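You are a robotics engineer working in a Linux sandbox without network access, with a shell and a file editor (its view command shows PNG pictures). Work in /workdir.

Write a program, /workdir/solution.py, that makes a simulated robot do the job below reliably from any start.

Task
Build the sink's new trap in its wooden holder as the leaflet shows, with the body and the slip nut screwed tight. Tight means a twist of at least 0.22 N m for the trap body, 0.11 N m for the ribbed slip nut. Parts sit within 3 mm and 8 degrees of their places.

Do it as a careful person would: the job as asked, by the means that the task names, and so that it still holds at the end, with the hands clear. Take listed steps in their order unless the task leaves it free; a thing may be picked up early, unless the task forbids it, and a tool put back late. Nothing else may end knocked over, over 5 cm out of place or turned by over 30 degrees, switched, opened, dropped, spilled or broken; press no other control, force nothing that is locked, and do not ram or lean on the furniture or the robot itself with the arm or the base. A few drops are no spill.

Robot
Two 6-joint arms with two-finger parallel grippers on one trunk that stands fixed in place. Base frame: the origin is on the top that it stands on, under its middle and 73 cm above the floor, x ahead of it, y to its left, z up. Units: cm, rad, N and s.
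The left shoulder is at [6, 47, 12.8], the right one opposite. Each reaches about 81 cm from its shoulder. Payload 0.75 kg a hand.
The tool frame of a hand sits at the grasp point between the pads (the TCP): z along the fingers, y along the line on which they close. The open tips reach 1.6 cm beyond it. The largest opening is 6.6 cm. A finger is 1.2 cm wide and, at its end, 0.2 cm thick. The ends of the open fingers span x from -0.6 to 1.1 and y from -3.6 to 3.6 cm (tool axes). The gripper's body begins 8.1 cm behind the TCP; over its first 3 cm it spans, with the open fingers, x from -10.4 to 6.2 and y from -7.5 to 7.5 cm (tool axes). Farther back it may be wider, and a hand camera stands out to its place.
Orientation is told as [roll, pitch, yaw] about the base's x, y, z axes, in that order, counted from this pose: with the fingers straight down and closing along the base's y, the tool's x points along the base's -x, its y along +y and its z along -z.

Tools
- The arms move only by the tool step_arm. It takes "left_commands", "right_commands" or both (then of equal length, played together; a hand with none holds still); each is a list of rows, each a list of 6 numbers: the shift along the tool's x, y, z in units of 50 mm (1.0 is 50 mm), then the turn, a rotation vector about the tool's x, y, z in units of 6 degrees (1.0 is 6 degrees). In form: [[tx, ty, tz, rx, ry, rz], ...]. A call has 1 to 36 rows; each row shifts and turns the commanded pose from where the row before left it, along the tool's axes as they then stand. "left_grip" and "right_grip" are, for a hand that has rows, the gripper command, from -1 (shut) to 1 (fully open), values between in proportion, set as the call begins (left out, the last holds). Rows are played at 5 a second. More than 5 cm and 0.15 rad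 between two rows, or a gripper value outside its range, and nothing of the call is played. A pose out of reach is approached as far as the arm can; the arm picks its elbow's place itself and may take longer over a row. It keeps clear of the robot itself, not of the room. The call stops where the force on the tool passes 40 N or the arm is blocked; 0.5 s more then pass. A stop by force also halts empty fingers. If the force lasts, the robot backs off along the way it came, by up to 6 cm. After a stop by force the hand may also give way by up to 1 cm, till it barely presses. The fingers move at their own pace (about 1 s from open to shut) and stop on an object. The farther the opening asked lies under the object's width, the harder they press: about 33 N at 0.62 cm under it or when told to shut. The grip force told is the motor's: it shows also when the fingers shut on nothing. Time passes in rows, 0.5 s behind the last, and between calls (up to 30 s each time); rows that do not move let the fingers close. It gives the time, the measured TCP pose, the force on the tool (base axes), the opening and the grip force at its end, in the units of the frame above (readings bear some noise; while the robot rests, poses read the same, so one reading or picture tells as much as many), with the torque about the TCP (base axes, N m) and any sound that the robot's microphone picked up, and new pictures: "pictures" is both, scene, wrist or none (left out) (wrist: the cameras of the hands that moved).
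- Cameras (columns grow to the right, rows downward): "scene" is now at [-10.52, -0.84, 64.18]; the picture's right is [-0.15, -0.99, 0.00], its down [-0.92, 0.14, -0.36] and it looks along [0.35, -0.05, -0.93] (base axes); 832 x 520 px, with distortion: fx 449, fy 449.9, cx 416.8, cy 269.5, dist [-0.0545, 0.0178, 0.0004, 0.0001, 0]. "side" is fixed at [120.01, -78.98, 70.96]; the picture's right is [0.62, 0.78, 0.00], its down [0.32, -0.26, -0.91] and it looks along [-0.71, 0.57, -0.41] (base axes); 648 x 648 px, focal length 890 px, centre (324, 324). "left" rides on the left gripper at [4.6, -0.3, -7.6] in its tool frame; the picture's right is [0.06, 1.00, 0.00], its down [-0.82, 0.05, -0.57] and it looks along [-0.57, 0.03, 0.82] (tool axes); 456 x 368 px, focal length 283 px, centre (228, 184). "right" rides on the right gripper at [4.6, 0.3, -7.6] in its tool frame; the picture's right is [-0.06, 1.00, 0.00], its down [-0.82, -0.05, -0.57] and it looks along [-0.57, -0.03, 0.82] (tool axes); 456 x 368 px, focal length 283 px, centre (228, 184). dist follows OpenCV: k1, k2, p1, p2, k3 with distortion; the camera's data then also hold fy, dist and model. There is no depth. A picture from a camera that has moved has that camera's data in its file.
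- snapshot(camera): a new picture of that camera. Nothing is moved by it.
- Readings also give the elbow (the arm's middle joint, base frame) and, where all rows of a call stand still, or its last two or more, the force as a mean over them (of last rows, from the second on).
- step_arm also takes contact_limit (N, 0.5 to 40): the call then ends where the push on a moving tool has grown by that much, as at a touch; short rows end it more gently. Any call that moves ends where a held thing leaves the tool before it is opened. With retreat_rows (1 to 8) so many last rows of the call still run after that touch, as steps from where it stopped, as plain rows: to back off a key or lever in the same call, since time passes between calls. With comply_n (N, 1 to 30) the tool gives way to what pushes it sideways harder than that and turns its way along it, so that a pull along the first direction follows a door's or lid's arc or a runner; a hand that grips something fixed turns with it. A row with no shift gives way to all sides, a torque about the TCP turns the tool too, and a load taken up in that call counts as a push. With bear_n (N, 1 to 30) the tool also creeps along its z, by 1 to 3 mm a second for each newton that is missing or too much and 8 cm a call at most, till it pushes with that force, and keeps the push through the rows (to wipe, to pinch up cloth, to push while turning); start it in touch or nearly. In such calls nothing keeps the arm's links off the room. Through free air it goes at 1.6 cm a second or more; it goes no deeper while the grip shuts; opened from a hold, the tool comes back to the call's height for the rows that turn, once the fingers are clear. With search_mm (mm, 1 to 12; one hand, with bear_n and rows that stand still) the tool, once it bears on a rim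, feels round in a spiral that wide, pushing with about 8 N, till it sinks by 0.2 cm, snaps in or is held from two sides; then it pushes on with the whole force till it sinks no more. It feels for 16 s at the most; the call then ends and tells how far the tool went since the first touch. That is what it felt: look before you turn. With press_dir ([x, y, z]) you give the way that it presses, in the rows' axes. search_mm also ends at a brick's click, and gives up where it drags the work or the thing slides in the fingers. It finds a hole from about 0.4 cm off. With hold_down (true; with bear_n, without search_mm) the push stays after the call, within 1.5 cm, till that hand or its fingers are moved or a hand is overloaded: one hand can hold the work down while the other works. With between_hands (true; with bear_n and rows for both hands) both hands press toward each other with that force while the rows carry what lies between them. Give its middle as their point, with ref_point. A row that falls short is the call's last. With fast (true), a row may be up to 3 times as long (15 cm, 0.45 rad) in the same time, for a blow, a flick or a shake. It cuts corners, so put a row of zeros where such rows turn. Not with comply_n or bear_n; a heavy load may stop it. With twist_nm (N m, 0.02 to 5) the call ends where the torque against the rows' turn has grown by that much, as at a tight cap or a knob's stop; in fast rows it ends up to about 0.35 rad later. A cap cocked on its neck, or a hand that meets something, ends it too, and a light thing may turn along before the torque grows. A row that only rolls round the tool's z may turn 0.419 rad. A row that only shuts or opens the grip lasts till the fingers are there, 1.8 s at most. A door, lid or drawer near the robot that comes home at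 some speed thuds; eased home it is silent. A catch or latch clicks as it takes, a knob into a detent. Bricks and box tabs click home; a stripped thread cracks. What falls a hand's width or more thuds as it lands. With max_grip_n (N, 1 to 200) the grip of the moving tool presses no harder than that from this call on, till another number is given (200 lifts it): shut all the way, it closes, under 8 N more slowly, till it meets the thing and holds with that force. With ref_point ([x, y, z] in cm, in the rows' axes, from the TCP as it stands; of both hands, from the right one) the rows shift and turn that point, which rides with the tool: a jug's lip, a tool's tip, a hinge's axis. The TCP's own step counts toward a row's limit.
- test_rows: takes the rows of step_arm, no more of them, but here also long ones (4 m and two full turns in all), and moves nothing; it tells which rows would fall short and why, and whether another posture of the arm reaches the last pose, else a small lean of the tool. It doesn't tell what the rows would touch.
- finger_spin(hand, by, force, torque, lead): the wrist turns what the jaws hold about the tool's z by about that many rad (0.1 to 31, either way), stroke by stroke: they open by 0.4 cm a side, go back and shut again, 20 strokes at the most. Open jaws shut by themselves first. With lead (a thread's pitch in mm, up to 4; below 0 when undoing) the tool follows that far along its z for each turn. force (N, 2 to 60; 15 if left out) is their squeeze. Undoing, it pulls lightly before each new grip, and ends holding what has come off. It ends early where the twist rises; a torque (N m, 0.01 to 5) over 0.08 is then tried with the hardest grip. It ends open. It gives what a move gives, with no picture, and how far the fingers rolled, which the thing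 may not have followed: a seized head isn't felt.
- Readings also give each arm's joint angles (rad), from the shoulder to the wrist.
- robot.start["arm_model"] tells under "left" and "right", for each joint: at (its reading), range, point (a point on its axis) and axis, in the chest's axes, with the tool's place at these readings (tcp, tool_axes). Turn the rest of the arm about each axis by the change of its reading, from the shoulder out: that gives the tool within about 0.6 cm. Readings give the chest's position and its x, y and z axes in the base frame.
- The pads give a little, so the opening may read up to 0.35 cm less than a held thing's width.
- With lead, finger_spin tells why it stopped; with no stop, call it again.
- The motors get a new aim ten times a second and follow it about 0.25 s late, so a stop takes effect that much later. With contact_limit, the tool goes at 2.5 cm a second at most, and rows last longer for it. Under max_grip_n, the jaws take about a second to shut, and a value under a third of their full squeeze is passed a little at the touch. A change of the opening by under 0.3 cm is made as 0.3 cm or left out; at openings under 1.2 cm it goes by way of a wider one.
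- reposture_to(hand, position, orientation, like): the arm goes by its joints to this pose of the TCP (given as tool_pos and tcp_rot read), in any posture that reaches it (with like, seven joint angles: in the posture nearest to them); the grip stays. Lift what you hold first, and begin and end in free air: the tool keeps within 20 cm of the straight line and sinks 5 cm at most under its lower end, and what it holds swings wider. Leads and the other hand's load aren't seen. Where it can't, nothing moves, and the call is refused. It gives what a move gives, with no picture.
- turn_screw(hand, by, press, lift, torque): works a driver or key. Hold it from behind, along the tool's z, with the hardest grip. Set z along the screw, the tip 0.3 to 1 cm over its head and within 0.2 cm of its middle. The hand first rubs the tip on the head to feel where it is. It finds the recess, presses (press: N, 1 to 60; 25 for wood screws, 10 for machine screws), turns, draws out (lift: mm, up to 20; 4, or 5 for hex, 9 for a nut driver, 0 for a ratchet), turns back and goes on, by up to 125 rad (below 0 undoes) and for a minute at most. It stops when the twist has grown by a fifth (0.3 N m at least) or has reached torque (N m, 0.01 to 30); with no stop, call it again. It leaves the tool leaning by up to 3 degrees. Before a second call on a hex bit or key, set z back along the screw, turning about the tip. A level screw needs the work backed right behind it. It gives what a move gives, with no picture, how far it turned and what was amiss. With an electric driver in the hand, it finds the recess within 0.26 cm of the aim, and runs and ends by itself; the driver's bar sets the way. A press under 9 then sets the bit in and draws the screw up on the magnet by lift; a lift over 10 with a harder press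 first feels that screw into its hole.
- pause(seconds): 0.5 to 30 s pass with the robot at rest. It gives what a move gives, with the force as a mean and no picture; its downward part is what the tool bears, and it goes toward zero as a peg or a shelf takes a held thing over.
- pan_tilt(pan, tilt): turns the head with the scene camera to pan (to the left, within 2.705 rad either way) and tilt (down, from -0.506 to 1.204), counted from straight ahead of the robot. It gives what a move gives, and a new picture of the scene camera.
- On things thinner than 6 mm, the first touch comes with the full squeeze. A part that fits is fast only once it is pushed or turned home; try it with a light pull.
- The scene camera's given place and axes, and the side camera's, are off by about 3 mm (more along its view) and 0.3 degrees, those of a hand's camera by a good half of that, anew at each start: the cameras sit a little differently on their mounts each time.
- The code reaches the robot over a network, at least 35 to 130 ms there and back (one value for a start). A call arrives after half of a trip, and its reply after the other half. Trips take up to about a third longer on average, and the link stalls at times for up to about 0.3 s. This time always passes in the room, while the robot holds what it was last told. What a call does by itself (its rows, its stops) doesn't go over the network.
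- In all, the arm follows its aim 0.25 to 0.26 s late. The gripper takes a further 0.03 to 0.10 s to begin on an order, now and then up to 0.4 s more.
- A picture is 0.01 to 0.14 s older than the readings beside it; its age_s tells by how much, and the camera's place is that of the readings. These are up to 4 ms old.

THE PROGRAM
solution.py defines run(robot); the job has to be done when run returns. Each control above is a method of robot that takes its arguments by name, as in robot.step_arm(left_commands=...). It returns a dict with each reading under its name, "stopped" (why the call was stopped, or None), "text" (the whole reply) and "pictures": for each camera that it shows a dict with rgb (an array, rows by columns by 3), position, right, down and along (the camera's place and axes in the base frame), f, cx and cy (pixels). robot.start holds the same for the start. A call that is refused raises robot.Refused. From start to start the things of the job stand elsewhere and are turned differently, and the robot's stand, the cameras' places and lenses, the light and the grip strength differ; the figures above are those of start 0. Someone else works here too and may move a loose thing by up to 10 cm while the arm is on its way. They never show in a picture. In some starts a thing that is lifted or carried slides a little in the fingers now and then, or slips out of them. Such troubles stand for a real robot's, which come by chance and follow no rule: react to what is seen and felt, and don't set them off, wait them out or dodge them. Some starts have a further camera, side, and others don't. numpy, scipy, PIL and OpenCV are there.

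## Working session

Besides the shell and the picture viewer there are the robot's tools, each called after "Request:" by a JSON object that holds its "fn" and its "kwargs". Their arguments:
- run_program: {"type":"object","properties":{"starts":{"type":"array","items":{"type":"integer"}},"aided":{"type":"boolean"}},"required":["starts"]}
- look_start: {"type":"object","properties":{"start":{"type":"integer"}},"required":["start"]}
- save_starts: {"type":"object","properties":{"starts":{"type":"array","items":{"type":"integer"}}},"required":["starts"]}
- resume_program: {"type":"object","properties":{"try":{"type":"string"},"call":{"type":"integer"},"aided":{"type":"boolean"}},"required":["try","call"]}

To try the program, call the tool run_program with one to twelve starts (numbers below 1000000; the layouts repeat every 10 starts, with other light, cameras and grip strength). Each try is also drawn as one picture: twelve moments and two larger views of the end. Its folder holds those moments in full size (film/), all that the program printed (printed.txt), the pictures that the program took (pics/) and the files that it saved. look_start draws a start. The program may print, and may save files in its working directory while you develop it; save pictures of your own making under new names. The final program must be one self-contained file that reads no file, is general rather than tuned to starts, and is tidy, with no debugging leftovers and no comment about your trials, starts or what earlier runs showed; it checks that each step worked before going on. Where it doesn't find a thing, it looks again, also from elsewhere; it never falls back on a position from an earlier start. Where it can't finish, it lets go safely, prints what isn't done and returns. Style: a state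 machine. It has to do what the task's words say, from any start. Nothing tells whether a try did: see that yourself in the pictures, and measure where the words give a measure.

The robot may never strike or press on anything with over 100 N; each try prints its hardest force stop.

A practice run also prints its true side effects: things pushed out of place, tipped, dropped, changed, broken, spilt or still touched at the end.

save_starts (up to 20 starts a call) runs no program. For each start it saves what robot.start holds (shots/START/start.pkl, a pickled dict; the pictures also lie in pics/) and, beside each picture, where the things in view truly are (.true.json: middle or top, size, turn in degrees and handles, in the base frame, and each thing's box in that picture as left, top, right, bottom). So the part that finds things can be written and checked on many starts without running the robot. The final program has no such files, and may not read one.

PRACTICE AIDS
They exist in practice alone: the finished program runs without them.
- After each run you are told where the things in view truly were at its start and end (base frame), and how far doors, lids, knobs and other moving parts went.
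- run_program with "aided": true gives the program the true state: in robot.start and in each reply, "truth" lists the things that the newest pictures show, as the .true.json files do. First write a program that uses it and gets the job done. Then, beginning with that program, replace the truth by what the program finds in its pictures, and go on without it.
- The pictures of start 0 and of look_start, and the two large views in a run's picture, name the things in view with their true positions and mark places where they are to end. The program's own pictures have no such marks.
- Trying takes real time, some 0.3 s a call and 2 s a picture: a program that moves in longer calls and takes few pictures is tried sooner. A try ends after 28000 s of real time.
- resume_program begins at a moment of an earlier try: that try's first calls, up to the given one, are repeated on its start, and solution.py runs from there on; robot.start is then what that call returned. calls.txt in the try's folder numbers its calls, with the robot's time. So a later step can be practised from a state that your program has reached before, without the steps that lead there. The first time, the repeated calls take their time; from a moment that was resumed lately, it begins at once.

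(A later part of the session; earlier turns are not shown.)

```bash
cd /workdir/dev; cat s30_view.py s35_fit.py s50_scene.py
```

```text
# ---------------------------------------------------------------- pictures


class View:
    """A picture with its camera; frame holds the picture's right, down and along as columns.

    doubt is the covariance of that frame, and riders are bodies, in the camera's frame, that block its sight.
    """

    def __init__(self, picture):
        left, _, right = np.linalg.svd(np.array([picture["right"], picture["down"], picture["along"]], float).T)
        self.frame = pose(picture["position"], left @ right)
        self.focal = np.array([picture["f"], picture.get("fy", picture["f"])])
        self.centre = np.array([picture["cx"], picture["cy"]]) - 0.5
        self.dist = np.array(picture.get("dist", np.zeros(5)), float)
        self.rgb = np.asarray(picture["rgb"], np.float32)
        self.size = np.array(self.rgb.shape[1::-1])
        self.smooth = cv2.GaussianBlur(self.rgb, (0, 0), 0.6)
        self.light = cv2.GaussianBlur(255 * (self.rgb / 255) ** 2.2, (0, 0), 0.6)
        self.slopes = None
        self.doubt = spread()
        self.riders = []

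    @property
    def eye(self):
        return self.frame[:3, 3]

    def project(self, points):
        local = (points - self.eye) @ self.frame[:3, :3]
        flat = (local[..., :2] / np.maximum(local[..., 2:], 1e-3)).clip(-1.6, 1.6)
        if self.dist.any():
            k1, k2, p1, p2, k3 = self.dist
            x, y = flat[..., 0], flat[..., 1]
            rr = x * x + y * y
            gain = 1 + rr * (k1 + rr * (k2 + rr * k3))
            flat = np.stack([x * gain + 2 * p1 * x * y + p2 * (rr + 2 * x * x),
                             y * gain + p1 * (rr + 2 * y * y) + 2 * p2 * x * y], -1)
        return flat * self.focal + self.centre

    def shows(self, points, border=3.0):
        pixels = self.project(points)
        return (((points - self.eye) @ self.frame[:3, 2] > 1.0)
                & (pixels > border).all(-1) & (pixels < self.size - 1 - border).all(-1))

    def sees(self, points, bodies=()):
        """Which of these points are in the picture and hidden neither by the bodies nor by the riders."""
        seen = self.shows(points)
        for body in bodies:
            if seen.any():
                seen[seen] = ~body.hides(points[seen], self.eye)
        for rider in self.riders:
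            if seen.any():
                seen[seen] = ~rider.hides(carry(inverse(self.frame), points[seen]), np.zeros(3))
        return seen

    def on_level(self, pixels, height):
        """Where the rays through these pixels meet a level plane."""
        matrix = np.array([[self.focal[0], 0, self.centre[0]], [0, self.focal[1], self.centre[1]], [0, 0, 1]])
        flat = cv2.undistortPoints(np.asarray(pixels, np.float64).reshape(-1, 1, 2), matrix, self.dist)[:, 0]
        rays = np.c_[flat, np.ones(len(flat))] @ self.frame[:3, :3].T
        return self.eye + rays * ((height - self.eye[2]) / np.minimum(rays[:, 2], -1e-3))[:, None]

    @staticmethod
    def sample(image, pixels):
        spots = pixels.reshape(-1, 2).astype(np.float32)
        padded = np.zeros((-(-max(len(spots), 1) // 1024) * 1024, 2), np.float32)
        padded[:len(spots)] = spots
        values = cv2.remap(image, padded.reshape(-1, 1024, 2), None, cv2.INTER_LINEAR, borderMode=cv2.BORDER_REPLICATE)
        return values.reshape((-1,) + image.shape[2:])[:len(spots)].reshape(pixels.shape[:-1] + image.shape[2:])

    def slope_field(self):
        """Edge strength (0 to 1) times the cosine and sine of twice the edge normal's angle, a little spread."""
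        if self.slopes is None:
            dx = cv2.Sobel(self.smooth, cv2.CV_32F, 1, 0) / 8
            dy = cv2.Sobel(self.smooth, cv2.CV_32F, 0, 1) / 8
            field = np.dstack([(dx * dx - dy * dy).sum(2), 2 * (dx * dy).sum(2)])
            power = np.linalg.norm(field, axis=2, keepdims=True)
            self.slopes = cv2.GaussianBlur(field / (power + 50.0), (0, 0), 0.8)
        return self.slopes

    def outline(self, body, others=(), spacing=4.0):
        """The body's edge points in sight: points and tangents in its own frame."""
        step = spacing * norm(body.frame[:3, 3] + 2 * body.frame[:3, 2] - self.eye) / self.focal[0]
        points, tangents = body.edges(self.eye, step)
        world = carry(body.frame, points)
        along = tangents @ body.frame[:3, :3].T
        keep = self.sees(world, [body] + [other for other in others if other is not body])
        keep &= np.abs((unit(world - self.eye) * along).sum(1)) < 0.96
        return points[keep], tangents[keep]

    def trace(self, frame, points, tangents):
        """Pixels and picture normals of edge points given in a body's frame."""
        pixels = self.project(carry(frame, points))
        along = unit(self.project(carry(frame, points + 0.01 * tangents)) - pixels)
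        return pixels, np.stack([along[..., 1], -along[..., 0]], -1)

    def match(self, pixels, normals):
        """How well edges of these directions lie at these pixels, as a mean over the last but one axis."""
        field = self.sample(self.slope_field(), pixels)
        fit = (field[..., 0] * (normals[..., 0] ** 2 - normals[..., 1] ** 2)
               + field[..., 1] * 2 * normals[..., 0] * normals[..., 1])
        return (fit * ((pixels > 0) & (pixels < self.size - 1)).all(-1)).mean(-1)

    def find_edges(self, pixels, normals, reach):
        """For each pixel the offset along its normal to the likeliest edge, and that edge's weight."""
        offsets = np.arange(-reach - 1.5, reach + 1.75, 0.5)
        along = np.stack([-normals[:, 1], normals[:, 0]], -1)
        spots = pixels[:, None] + offsets[None, :, None] * normals[:, None]
        rows = [self.sample(self.light, spots + side * along[:, None]) for side in (-1.2, 0.0, 1.2)]
        profile = sum(rows) / 3
        across = np.linalg.norm(profile[:, 4:] - profile[:, :-4], axis=2) / 2
        sideways = np.linalg.norm(rows[2] - rows[0], axis=2)[:, 2:-2] / 2.4
        before, here, after = across[:, :-2], across[:, 1:-1], across[:, 2:]
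        places = offsets[3:-3] + 0.25 * (after - before) / np.maximum(2 * here - before - after, 1e-3)
        gain = 2.2 * ((profile[:, 3:-3].mean(2) + 1.0) / 255) ** 0.545
        strength = here / gain
        weights = strength ** 2 / (strength ** 2 + 25.0)
        weights *= (here >= before) & (here > after) & (strength > 2.0) & (sideways[:, 1:-1] < 0.5 * here + gain)
        best = np.argmax(weights * np.exp(-0.5 * (places.clip(-99, 99) / (0.6 * reach)) ** 2), axis=1)
        index = np.arange(len(pixels))
        return np.where(weights[index, best] > 0, places[index, best], 0.0), weights[index, best]


class Fit:
    """Moves a camera and some bodies, each within its doubt, till the bodies' edges lie on the picture's."""

    EDGE_NOISE = 0.8

    def __init__(self, view, bodies, others=()):
        self.view, self.others = view, list(bodies) + list(others)
        self.bodies = []
        for body in bodies:
            body.support, body.seen = 0.0, len(view.outline(body, self.others)[0])
            if body.seen >= 8:
                self.bodies.append(body)
        self.movers = [view] + self.bodies
        self.origins = [mover.frame for mover in self.movers]
        self.root = np.linalg.cholesky(block_diag(*[mover.doubt for mover in self.movers]))
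        self.state = np.zeros(len(self.root))
        self.information = np.eye(len(self.root))

    def place(self, state):
        self.state = state
        for mover, origin, twist in zip(self.movers, self.origins, (self.root @ state).reshape(-1, 6)):
            mover.frame = nudged(origin, twist)

    def edges(self, spacing):
        """Pixels and normals of all edges in sight, how the pixels go with the state, and whose they are."""
        view, found = self.view, []
        for index, body in enumerate(self.bodies, 1):
            points, tangents = view.outline(body, self.others, spacing)
            pixels, normals = view.trace(body.frame, points, tangents)
            world = carry(body.frame, points)
            flow = np.stack([view.project(world + 1e-3 * axis) - pixels for axis in np.eye(3)], -1) * 1e3
            slopes = np.zeros((len(points), 2, len(self.root)))
            slopes[..., :6] = -np.concatenate([flow, np.cross((world - view.eye)[:, None], flow)], -1)
            slopes[..., 6 * index:6 * index + 6] = np.concatenate(
                [flow, np.cross((world - body.frame[:3, 3])[:, None], flow)], -1)
            found.append((pixels, normals, slopes @ self.root, np.full(len(points), index)))
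        return [np.concatenate(column) for column in zip(*found)]

    def search(self, ways=3, most=40000):
        """Tries a grid along the ways in which the edges are most in doubt; returns the best match."""
        if not self.bodies:
            return 0.0
        pixels, normals, slopes, _ = self.edges(7.0)
        if len(pixels) < 4:
            return 0.0
        across = (slopes * normals[..., None]).sum(1)
        _, sizes, ways_of = np.linalg.svd(across / math.sqrt(len(pixels)), full_matrices=False)
        sizes, ways_of = sizes[:ways], ways_of[:ways]
        counts = np.floor(3 * sizes / 1.1)
        counts = np.floor(counts / max(1.0, (np.prod(2 * counts + 1) / most) ** (1 / ways)))
        axes = [np.linspace(-3, 3, int(2 * count + 1)) if count else [0.0] for count in counts]
        grid = np.array(list(itertools.product(*axes)))
        flows = (slopes @ ways_of.T).transpose(2, 0, 1).astype(np.float32)
        scores = np.concatenate([self.view.match(pixels + np.tensordot(part, flows, 1), normals)
                                 for part in np.array_split(grid, 1 + len(grid) * len(pixels) // 500000)])
        self.place(self.state + grid[np.argmax(scores - 0.003 * (grid ** 2).sum(1))] @ ways_of)
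        return float(scores.max())

    def refine(self, reaches=(4.0, 3.0, 2.0, 1.5, 1.5)):
        """Returns the share of the edges that were found."""
        for reach in reaches if self.bodies else ():
            pixels, normals, slopes, owners = self.edges(4.0)
            if len(pixels) < 4:
                break
            offsets, strengths = self.view.find_edges(pixels, normals, reach)
            across = (slopes * normals[..., None]).sum(1)
            step = np.zeros(len(self.state))
            for _ in range(4):
                misses = offsets - across @ step
                weights = strengths / (1 + (misses / (0.3 * reach)) ** 2) ** 2 / self.EDGE_NOISE ** 2
                self.information = across.T @ (across * weights[:, None]) + np.eye(len(step))
                step = np.linalg.solve(self.information, across.T @ (weights * offsets) - self.state)
            self.place(self.state + step)
            found = (strengths > 0) & (np.abs(offsets - across @ step) < 0.7)
            for index, body in enumerate(self.bodies, 1):
                body.seen = int((owners == index).sum())
                body.support = float(found[owners == index].sum()) / max(body.seen, 1)
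        return sum(body.support * body.seen for body in self.bodies) / max(1, sum(body.seen for body in self.bodies))

    def solve(self):
        self.search()
        return self.refine()

    def keep(self):
        """Takes over the new poses with their doubts, but for the bodies that are not sighted."""
        doubt = self.root @ np.linalg.solve(self.information, self.root.T)
        for index, mover in enumerate(self.movers):
            if mover is self.view or sighted(mover):
                mover.doubt = doubt[6 * index:6 * index + 6, 6 * index:6 * index + 6] + spread()
            else:
                mover.frame = self.origins[index]

    def undo(self):
        self.place(np.zeros(len(self.state)))


# ---------------------------------------------------------------- finding things


def lattice(xs, ys, step):
    x, y = np.meshgrid(np.arange(xs[0], xs[1] + 1e-6, step), np.arange(ys[0], ys[1] + 1e-6, step), indexing="ij")
    return np.stack([x, y, np.zeros_like(x)], -1)


def disc(radius):
    return cv2.getStructuringElement(cv2.MORPH_ELLIPSE, (2 * radius + 1, 2 * radius + 1))


class Scan:
    """Looks through one view for things on the table, by their colours and edges."""

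    STEP = 0.5
    GRID = lattice((-35, 65), (-75, 75), STEP)

    def __init__(self, view, table, known):
        self.view = view
        bare = self.GRID[(np.abs(self.GRID - (14, 0, 0)) < (15, 40, 1)).all(-1) | (distance(table, self.GRID[..., :2]) < -4)][::7]
        shades = np.log(view.smooth + 6)
        shades -= np.median(view.sample(shades, view.project(bare[view.sees(bare, known)])), axis=0)
        nearby = (2 * round(view.focal[0] / view.eye[2]) + 1,) * 2
        warm, red, light = shades[..., 0] - shades[..., 2], shades[..., 0] - shades[..., 1], shades.mean(2)
        table = (np.abs(warm) < 0.17) & (light > -0.7)
        reddish = (red > 0.35) & (red > 0.65 * warm)
        masks = {"table": table, "red": reddish, "wood": (warm > 0.55) & (red > 0.2) & ~reddish,
                 "dark": (light < cv2.blur(light, nearby) - 0.15) & (light < -0.15) & ~reddish,
                 "pale": (~table & (warm <= 0.55)) * np.clip(1.4 + light, 0.6, 1.0), "paper": ~table & (light > -0.4)}
        self.masks = {name: mask.astype(np.float32) for name, mask in masks.items()}

    def share(self, colour, points, known=()):
        """How much of this colour shows at the points, where no known body is in the way."""
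        shares = self.view.sample(self.masks[colour], self.view.project(points))
        shares[shares > 0] *= self.view.sees(points[shares > 0], known)
        return shares

    def patches(self, colour, height, closing, opening):
        """The outlines of this colour's patches, as if they lay at that height."""
        mask = (self.share(colour, self.GRID + UP * height) > 0.5).astype(np.uint8)
        mask = cv2.morphologyEx(cv2.morphologyEx(mask, cv2.MORPH_CLOSE, disc(closing)), cv2.MORPH_OPEN, disc(opening))
        lines = cv2.findContours(mask, cv2.RETR_EXTERNAL, cv2.CHAIN_APPROX_SIMPLE)[0]
        return [self.GRID[line[:, 0, 1], line[:, 0, 0], :2].astype(np.float32) for line in lines]

    def table_points(self):
        return [patch for patch in self.patches("table", 0.0, 1, 5) if cv2.contourArea(patch) > 30]

    def leaflet(self, table):
        """Its bottom edge is a long line with table before it and a broad sheet of paper behind."""
        blue = self.share("table", self.GRID)
        sheet = ((self.share("paper", self.GRID) > 0.5) | ~self.view.shows(self.GRID)).astype(np.uint8)
        sheet = cv2.morphologyEx(cv2.morphologyEx(sheet, cv2.MORPH_CLOSE, disc(1)), cv2.MORPH_OPEN, disc(8))
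        paper = sheet * self.share("paper", self.GRID) * (distance(table, self.GRID[..., :2]) < -2) - blue
        best = Body("leaflet", SHAPES["leaflet"], pose())
        for yaw in np.radians(np.arange(0, 360, 3)):
            along, across, _ = np.moveaxis(lattice((-22, 22), (-22, 22), self.STEP) @ about_z(yaw), -1, 0)
            strips = [(np.abs(along - side) < 1.25) & (np.abs(across) < 21) for side in (1.25, -1.25)]
            behind, before = (cv2.filter2D(mask.astype(np.float32), -1, strip / strip.sum())
                              for mask, strip in zip((paper, blue), strips))
            score = behind * before * (self.GRID @ about_z(yaw)[:, 0] > 0)
            if score.max() > best.support:
                best.support, best.frame = score.max(), pose(self.GRID.reshape(-1, 3)[score.argmax()], about_z(yaw))
        return best

    def wooden(self, name, table, least_area, most_area, long_axis):
        """The wooden thing of this size whose edges fit best."""
        found = []
        for patch in self.patches("wood", 0.8, 2, 1):
            if least_area < cv2.contourArea(cv2.convexHull(patch)) < most_area and distance(table, patch).max() < 1:
                middle, size, angle = cv2.minAreaRect(patch)
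                yaw = math.radians(angle) + (size[0] < size[1]) * math.pi / 2 - long_axis
                body = Body(name, SHAPES[name], pose(middle + (0,), about_z(yaw)), spread(0.5, yaw=0.06))
                Fit(self.view, [body]).solve()
                found.append(body)
        return max(found, key=lambda body: body.support * min(body.seen, 40), default=None)

    def spots(self, colour, height, table, known):
        """Places, one for each cell of a grid, where something of this colour shows with some table round it."""
        points = self.GRID + UP * height
        inner = cv2.blur(self.share(colour, points, known) * (distance(table, self.GRID[..., :2]) < 0), (9, 9))
        around = cv2.blur(self.share("table", points), (25, 25))
        return self.GRID[::8, ::8][((inner > 0.06) & (around > 0.2))[::8, ::8]]

    def covers(self, name, lies, spot, known):
        """Each lie of a part, moved to where near the spot it has the right colour, which ends where the part does.

        Returns them as (cover from 0 to 1, body), the best first.
        """
        part, eye, found = PARTS[name], self.view.eye, []
        height = np.mean([carry(lie, UP * part.height / 2)[2] for lie in lies])
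        points = lattice((-10, 10), (-10, 10), 0.25) + spot + UP * height
        shares = self.share(part.colour, points, known)
        shadows = eye + (points[9:-9, 9:-9] - eye) * eye[2] / (eye[2] - height)
        for lie in lies:
            body = Body(name, SHAPES[name], pose(spot) @ lie)
            inside = body.hides(shadows.reshape(-1, 3), eye).reshape(shadows.shape[:2])
            near, band = (cv2.dilate(inside.astype(np.uint8), disc(width)) > 0 for width in (1, 5))
            cover, spill = (cv2.matchTemplate(shares, where.astype(np.float32), cv2.TM_CCORR) / max(1, where.sum())
                            for where in (inside, band & ~near))
            scores = cover * (1 - spill)
            best = np.unravel_index(scores.argmax(), scores.shape)
            body.frame = pose(np.r_[(np.array(best) - 9) * 0.25, 0.0]) @ body.frame
            found.append((float(scores.max()), body))
        return sorted(found, key=lambda trial: -trial[0])

    def candidates(self, name, lies, table, known):
        """The poses of a part that suit the colours best, as (cover, body); lies are its poses about the origin."""
        part, places, found = PARTS[name], [], []
        spots = self.spots(part.colour, carry(lies[0], UP * part.height / 2)[2], table, known)
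        if len(lies) > 1:
            spots = sorted(spots, key=lambda spot: -self.covers(name, lies[::8], spot, known)[0][0])[:20]
        for trials in sorted((self.covers(name, lies, spot, known) for spot in spots), key=lambda trials: -trials[0][0]):
            place = trials[0][1].frame[:3, 3]
            if len(places) < 20 and trials[0][0] > 0.1 and all(norm(place - other) > 1.0 for other in places):
                places.append(place)
                found += trials[:3]
        return found

    def colour_of(self, body, known):
        """The share of a part in sight that has its colour."""
        points = carry(body.frame, body.corners * (0.91, 0.91, 1.0))
        points = points[self.view.sees(points, known)]
        return float(self.share(PARTS[body.name].colour, points).mean()) if len(points) > 5 else 0.0
```

```bash
cd /workdir/dev; cat s40_hand.py
```

```text
# ---------------------------------------------------------------- the hands

FULL_OPENING = 6.6
STILL = [0.0] * 6
TURN_WEIGHT = np.array([1.0, 1.0, 1.0, 20.0, 20.0, 20.0])


class Arm:
    """The joint chain of one arm."""

    def __init__(self, start, side):
        model = start["arm_model"][side]
        chest = pose(start["chest position"], np.array(start["chest axes"], float).T)
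        self.used = [index for index, axis in enumerate(model["axis"]) if norm(axis) > 0.5]
        self.axes = unit(np.array(model["axis"], float)[self.used] @ chest[:3, :3].T)
        self.points = carry(chest, np.array(model["point"], float)[self.used])
        self.zero = np.array(model["at"], float)[self.used]
        self.tool = chest @ pose(model["tcp"], np.array(model["tool_axes"], float).T)
        self.shoulder = self.points[1]
        self.upper, self.lower = norm(self.points[2] - self.points[1]), norm(self.points[4] - self.points[2])
        self.wrist_to_tool = norm(self.tool[:3, 3] - self.points[4])

    def forward(self, joints):
        """The tool's pose, and its twist for a turn of each joint."""
        frame, axes, points = np.eye(4), [], []
        for axis, point, angle in zip(self.axes, self.points, joints - self.zero):
            axes.append(frame[:3, :3] @ axis)
            points.append(carry(frame, point))
            rotation = turn(axis * angle)
            frame = frame @ pose(point - rotation @ point, rotation)
        frame = frame @ self.tool
        return frame, np.hstack([np.cross(axes, frame[:3, 3] - points), axes]).T

    def joints_for(self, target):
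        joints = self.zero.copy()
        joints[0] += self.axes[0, 2] * wrap(self.bearing(target[:3, 3]) - self.bearing(self.tool[:3, 3]))
        joints[5] += np.sign(self.axes[5, 2]) * (self.roll(target) - self.roll(self.tool))
        for _ in range(30):
            frame, slopes = self.forward(joints)
            slopes, miss = slopes * TURN_WEIGHT[:, None], twist_between(frame, target) * TURN_WEIGHT
            if norm(miss) < 2e-3:
                break
            step = np.linalg.solve(slopes.T @ slopes + 0.5 * np.eye(6), slopes.T @ miss)
            joints += step / max(1.0, 2.5 * np.abs(step).max())
        return joints

    def bent(self, tool, joints, change):
        """Where the tool, which stands at these joint angles, comes to by a change of them."""
        return tool @ inverse(self.forward(joints)[0]) @ self.forward(joints + change)[0]

    def bearing(self, position):
        return math.atan2(position[1] - self.shoulder[1], position[0] - self.shoulder[0])

    def roll(self, frame):
        """How far the hand is turned from pointing away from the shoulder."""
        return wrap(heading(frame) + math.pi - self.bearing(frame[:3, 3]))

    def upright(self, position, roll):
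        return pose(position, about_z(self.bearing(position) + roll) @ FINGERS_DOWN)

    def to_wrist(self, tool):
        return tool[:3, 3] - tool[:3, 2] * self.wrist_to_tool - self.shoulder

    def spare_reach(self, tool):
        return self.upper + self.lower - norm(self.to_wrist(tool))

    def to_elbow(self, tool):
        wrist = self.to_wrist(tool)
        bend = (self.upper ** 2 + norm(wrist) ** 2 - self.lower ** 2) / (2 * self.upper * norm(wrist))
        rise = math.atan2(wrist[2], norm(wrist[:2])) + math.acos(min(1.0, bend))
        return self.upper * np.r_[unit(wrist[:2]) * math.cos(rise), math.sin(rise)]

    def reaches(self, tool):
        """Whether it takes this pose with ease. Near a straight wrist, the joints could not follow."""
        wrist = self.to_wrist(tool)
        forearm = unit(wrist - self.to_elbow(tool))
        inward = unit(np.cross(np.cross(UP, wrist), forearm))
        return (self.spare_reach(tool) > 1.0 and abs(self.roll(tool)) < 2.8 and norm(wrist[:2]) > 11.0
                and tool[:3, 2] @ inward > 0.25 and tool[:3, 2] @ forearm > -0.5)

    def between(self, first, last, shares):
        """Poses on the straight way between two, with the wrist rolling the way that its joint allows."""
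        rolls = self.roll(first), self.roll(last)
        leans = [turn_vector(self.upright(end[:3, 3], roll)[:3, :3].T @ end[:3, :3])
                 for end, roll in zip((first, last), rolls)]
        return [self.upright(first[:3, 3] * (1 - share) + last[:3, 3] * share, rolls[0] * (1 - share) + rolls[1] * share)
                @ pose(axes=turn(leans[0] * (1 - share) + leans[1] * share)) for share in shares]


class Hand:
    """A hand, with a running estimate of where it truly is.

    The estimate's state: an offset for each joint, a shift of the whole arm, and a twist that holds only near here.
    """

    NEAR_HERE = spread(0.13, 0.13, 0.005, 0.005)
    ASTRAY = block_diag(np.zeros((9, 9)), spread(0.35, 0.3, 0.012, 0.012))
    SLACK = np.array([0.0035, 0.0, 0.005, 0.0, 0.0, 0.0])
    FRICTION = np.array([0.004, 0.0, 0.008, 0.003, 0.002, 0.003])

    def __init__(self, robot, side):
        self.robot, self.side, self.arm = robot, side, Arm(robot.start, side)
        self.error = np.zeros(15)
        self.doubt = block_diag(np.eye(6) * 0.035 ** 2, np.diag([0.3, 0.3, 0.15]) ** 2, self.NEAR_HERE)
        self.held, self.reading, self.calibrated = None, None, False
        self.taken_up, self.droop = np.zeros(6), np.array([0.0, 0.012, -0.008, 0.0, 0.0, 0.0])
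        self.read(robot.start)
        self.aim = self.reading
        self.camera = View(robot.start["pictures"][side])
        self.mount = inverse(self.reading) @ self.camera.frame
        self.free_push = [0.0]

    def read(self, reply):
        side, before = self.side, self.reading
        self.reading = pose(reply[side + "_tool_pos"],
                            Rotation.from_euler("xyz", reply[side + "_tcp_rot"]).as_matrix() @ FINGERS_DOWN)
        self.joints = np.array(reply[side + "_joint angles"], float)[self.arm.used]
        self.opening = reply[side + "_width"]
        self.push, self.twist = reply[side + "_wrist_force"][2], reply[side + "_ft_torque"][2]
        if before is not None:
            moved = twist_between(before, self.reading)
            lasting = np.r_[np.ones(9), np.full(6, math.exp(-(norm(moved[:3]) + 5 * norm(moved[3:])) / 60))]
            self.error *= lasting
            self.doubt *= np.outer(lasting, lasting)
            self.doubt[9:, 9:] += (1 - lasting[-1] ** 2) * self.NEAR_HERE
        return reply

    def extra(self):
        return self.error[9:] + np.r_[self.error[6:9], 0, 0, 0]

    @property
    def pose(self):
        return nudged(self.arm.bent(self.reading, self.joints, self.error[:6]), self.extra())

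    @property
    def load(self):
        """The held part's pose in the room."""
        return self.pose @ self.held.frame

    def reading_for(self, target):
        """What the readings are to tell when the tool truly is at the target."""
        target = nudged(target, -self.extra())
        return self.arm.bent(target, self.arm.joints_for(target), -self.error[:6])

    # ---- seeing

    def picture(self):
        """A new view from the hand's camera, in the tool's frame."""
        view = View(self.robot.snapshot(camera=self.side)["pictures"][self.side])
        view.frame = self.mount
        return view

    def fingers(self):
        return Body("fingers", [finger_shape(self.opening)[1]], np.eye(4))

    def find_mount(self):
        """Tells from the open, empty fingers where the camera sits."""
        view = self.picture()
        view.doubt = spread(0.18, 0.18)
        if Fit(view, [Body("fingers", [finger_shape(self.opening)[0]], np.eye(4))]).solve() < 0.6:
            return False
        self.mount = view.frame
        return True

    def carry_view(self, view, tool):
        """Puts a view of the hand's camera into the room, for this pose of the tool."""
        view.riders = [Body(body.name, body.pieces, inverse(self.mount) @ body.frame)
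                       for body in (self.fingers(), self.held) if body]
        view.frame = tool @ self.mount
        return view

    def set_in_room(self, view):
        """Moves a view from the tool's frame to the room's, and returns how its pose goes with the state."""
        tool = self.pose
        self.carry_view(view, tool)
        slopes = np.hstack([self.arm.forward(self.joints + self.error[:6])[1], np.eye(6, 3), np.eye(6)])
        slopes = lever(view.eye - tool[:3, 3]) @ slopes
        view.doubt = slopes @ self.doubt @ slopes.T + spread(0.01, 0.01, 0.0005, 0.0005)
        return slopes

    def learn(self, view, slopes, prior):
        """Takes over what a fit has found of the camera's pose."""
        gain = self.doubt @ slopes.T @ np.linalg.inv(prior)
        self.doubt -= gain @ (prior - view.doubt) @ gain.T
        self.doubt = (self.doubt + self.doubt.T) / 2
        for _ in range(3):
            self.error += gain @ twist_between(self.pose @ self.mount, view.frame)

    # ---- moving

    def can_go(self, *targets):
        """Asks the robot whether it would get through these poses."""
        aims = [self.aim]
        for target in targets:
            aims += self.arm.between(aims[-1], self.reading_for(target), np.linspace(0.2, 1, 5))
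        reply = self.robot.test_rows(**{self.side + "_commands": self.rows_through(aims[1:])})
        return not reply.get(self.side + " hand would fall short")

    def call(self, rows, opening=None, **options):
        if opening is not None:
            options[self.side + "_grip"] = min(1.0, 2 * opening / FULL_OPENING - 1)
        reply = self.read(self.robot.step_arm(**{self.side + "_commands": rows}, **options))
        if reply["stopped"]:
            self.aim = self.reading
        return reply

    def open(self, opening=FULL_OPENING):
        self.call([STILL] * 4, opening, max_grip_n=200)

    def shut(self, force):
        self.call([STILL] * 6, 0.0, max_grip_n=force)

    def rows_through(self, aims):
        steps = [inverse(before) @ after for before, after in zip([self.aim] + aims, aims)]
        return [np.r_[step[:3, 3] / 5, turn_vector(step[:3, :3]) / math.radians(6)].tolist() for step in steps]

    def play(self, aims, **options):
        """Goes through these commanded poses; returns why it was stopped, if it was."""
        for first in range(0, len(aims), 36):
            part = aims[first:first + 36]
            rows = self.rows_through(part)
            steps = [twist_between(before, after) for before, after in zip([self.aim] + part, part)]
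            self.aim = part[-1]
            stopped = self.call(rows, **options)["stopped"]
            for step in steps[-8:]:
                self.taken_up = np.clip(self.taken_up + self.joint_step(step), -self.SLACK, self.SLACK)
            if stopped:
                return stopped
        return None

    def way(self, first, last, pace):
        """Commanded poses from one to another, easing in and out, at most pace cm apart."""
        coarse = self.arm.between(first, last, np.linspace(0, 1, 9))
        turning = max(norm(twist_between(a, b)[3:]) for a, b in zip(coarse, coarse[1:])) * 8
        count = max(1, math.ceil(1.8 * max(norm(last[:3, 3] - first[:3, 3]) / pace, turning / 0.13)))
        shares = np.arange(1, count + 1) / count
        return self.arm.between(first, last, shares - 0.125 * np.sin(2 * math.pi * shares))

    def lag(self, tool, senses):
        """How far the joints stay behind their command, under the arm's weight and when going these ways."""
        lags = self.droop + self.FRICTION * senses
        lags[1] += norm((tool[:3, 3] - self.arm.shoulder)[:2]) * (0.00024 * senses[1] - 0.0006)
        return lags

    def move(self, *targets, pace=4.5):
        """Takes the tool truly through these poses, with the command ahead of the joints by their lag."""
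        tools = [self.reading]
        for target in targets:
            tools += self.way(tools[-1], self.reading_for(target), pace)
        joints = [self.arm.joints_for(tool) for tool in tools]
        senses, aims = np.zeros(6), [self.aim]
        for tool, before, after in zip(tools[1:], joints, joints[1:]):
            senses = np.clip(senses + (after - before) / 0.002, -1, 1)
            aim = self.arm.bent(tool, after, self.lag(tool, senses))
            step = twist_between(aims[-1], aim)
            count = math.ceil(max(norm(step[:3]) / 4.9, norm(step[3:]) / 0.148, 0.1))
            aims += [nudged(aims[-1], step * row / count) for row in range(1, count + 1)]
        stopped = self.play(aims[1:] + aims[-1:])
        if not stopped:
            self.droop += 0.7 * np.clip(joints[-1] - self.arm.joints_for(self.reading), -0.015, 0.015)
        return stopped

    def joint_step(self, twist):
        slopes = self.arm.forward(self.joints + self.error[:6])[1] * TURN_WEIGHT[:, None]
        return np.linalg.solve(slopes.T @ slopes + 0.05 * np.eye(6), slopes.T @ (twist * TURN_WEIGHT))

    def shift(self, twist, pace=0.35, **options):
        """Moves the tool by a small twist; a joint that has to reverse gets its slack on top."""
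        step = self.joint_step(np.asarray(twist, float))
        step += np.where(np.abs(step) > 0.001, self.SLACK * np.sign(step) - self.taken_up, 0.0)
        return self.play(self.way(self.aim, self.arm.bent(self.aim, self.arm.joints_for(self.aim), step), pace), **options)

    def miss(self, target):
        """The shift that is left to the target, taken at the held part's foot if there is one."""
        foot = self.held.frame if self.held else np.eye(4)
        return (target @ foot - self.pose @ foot)[:3, 3]

    def sink(self, target, step, turning=False):
        """One step down that also puts the tool sideways right. The wrist's joints are too coarse for fine turns."""
        twist = twist_between(self.pose, target)
        if not turning and norm(twist[3:]) < 0.03:
            twist = np.r_[self.miss(target), 0.0, 0.0, 0.0]
        return self.shift(np.r_[0.75 * twist[:2], -step, 0.75 * twist[3:]])

    def extra_push(self):
        """How much harder the hand is pushed up than in a free descent."""
        return self.push - float(np.median(self.free_push[-5:]))

    def lower_to(self, target, within=0.06):
        """Comes straight down to the target in shrinking steps, so that no joint has to reverse on the way.

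        Returns whether the way was free.
        """
        most_aside = norm(self.miss(target)[:2]) + 0.8
        for count in range(12):
            miss = self.miss(target)
            left, lined_up = -miss[2], norm(miss[:2]) < within
            if norm(miss[:2]) > most_aside:
                return False
            if left < (0.12 if lined_up else -0.1):
                break
            step = 0.6 * left if left > 0.6 or not lined_up else left
            if self.sink(target, min(2.0, max(0.1, step)), turning=left > 0.8) or count and self.extra_push() > 7:
                return False
            self.free_push.append(self.push)
        return True

    def land(self, target, ledges=()):
        """Feels its way down the target's axis till it meets something; returns how high over the target that is.

        It takes short steps at the target and at the heights of the ledges.
        """
        above = -self.miss(target)[2]
        while above > -0.45:
            step = 0.25 if min(abs(above - ledge - 0.1) for ledge in (0.0, *ledges)) < 0.7 else 0.55
            aim = pose(target[:3, 3] + self.axis_of(target) * max(0.0, above - step), target[:3, :3])
            stopped = self.shift([0, 0, -0.15, 0, 0, 0]) if self.extra_push() > 2.5 else self.sink(aim, step)
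            before, above = above, -self.miss(target)[2]
            if stopped or self.extra_push() > (4.5 if before - above < 0.08 else 9.0):
                break
            if self.extra_push() < 1.5:
                self.free_push.append(self.push)
        return above

    def axis_of(self, tool):
        """The way along which the held part comes down to this pose of the tool: its own axis, if it stands."""
        axis = (tool @ self.held.frame)[:3, 2]
        return axis if axis[2] > 0.95 else UP

    def rise(self, height):
        return self.move(raised(self.pose, height), pace=2.5)

    def spin(self, angle):
        """Rolls the free hand fast, clockwise as seen from above."""
        count = max(1, math.ceil(abs(angle) / 0.4))
        return self.play([self.aim @ pose(axes=about_z(angle * row / count)) for row in range(1, count + 1)])

    def roll_by(self, angle, sideways=(0.0, 0.0), down=0.0, speed=0.14, **options):
        """Rolls the hand clockwise, seen from above, at so many rad a row."""
        count = max(1, math.ceil(abs(angle) / speed))
        joints = self.arm.joints_for(self.aim)
        step = self.joint_step(np.r_[sideways, -down, 0.0, 0.0, 0.0])
        step[5] -= angle * np.sign(self.arm.axes[5, 2])
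        return self.play([self.arm.bent(self.aim, joints, step * row / count) for row in range(1, count + 1)], **options)
```

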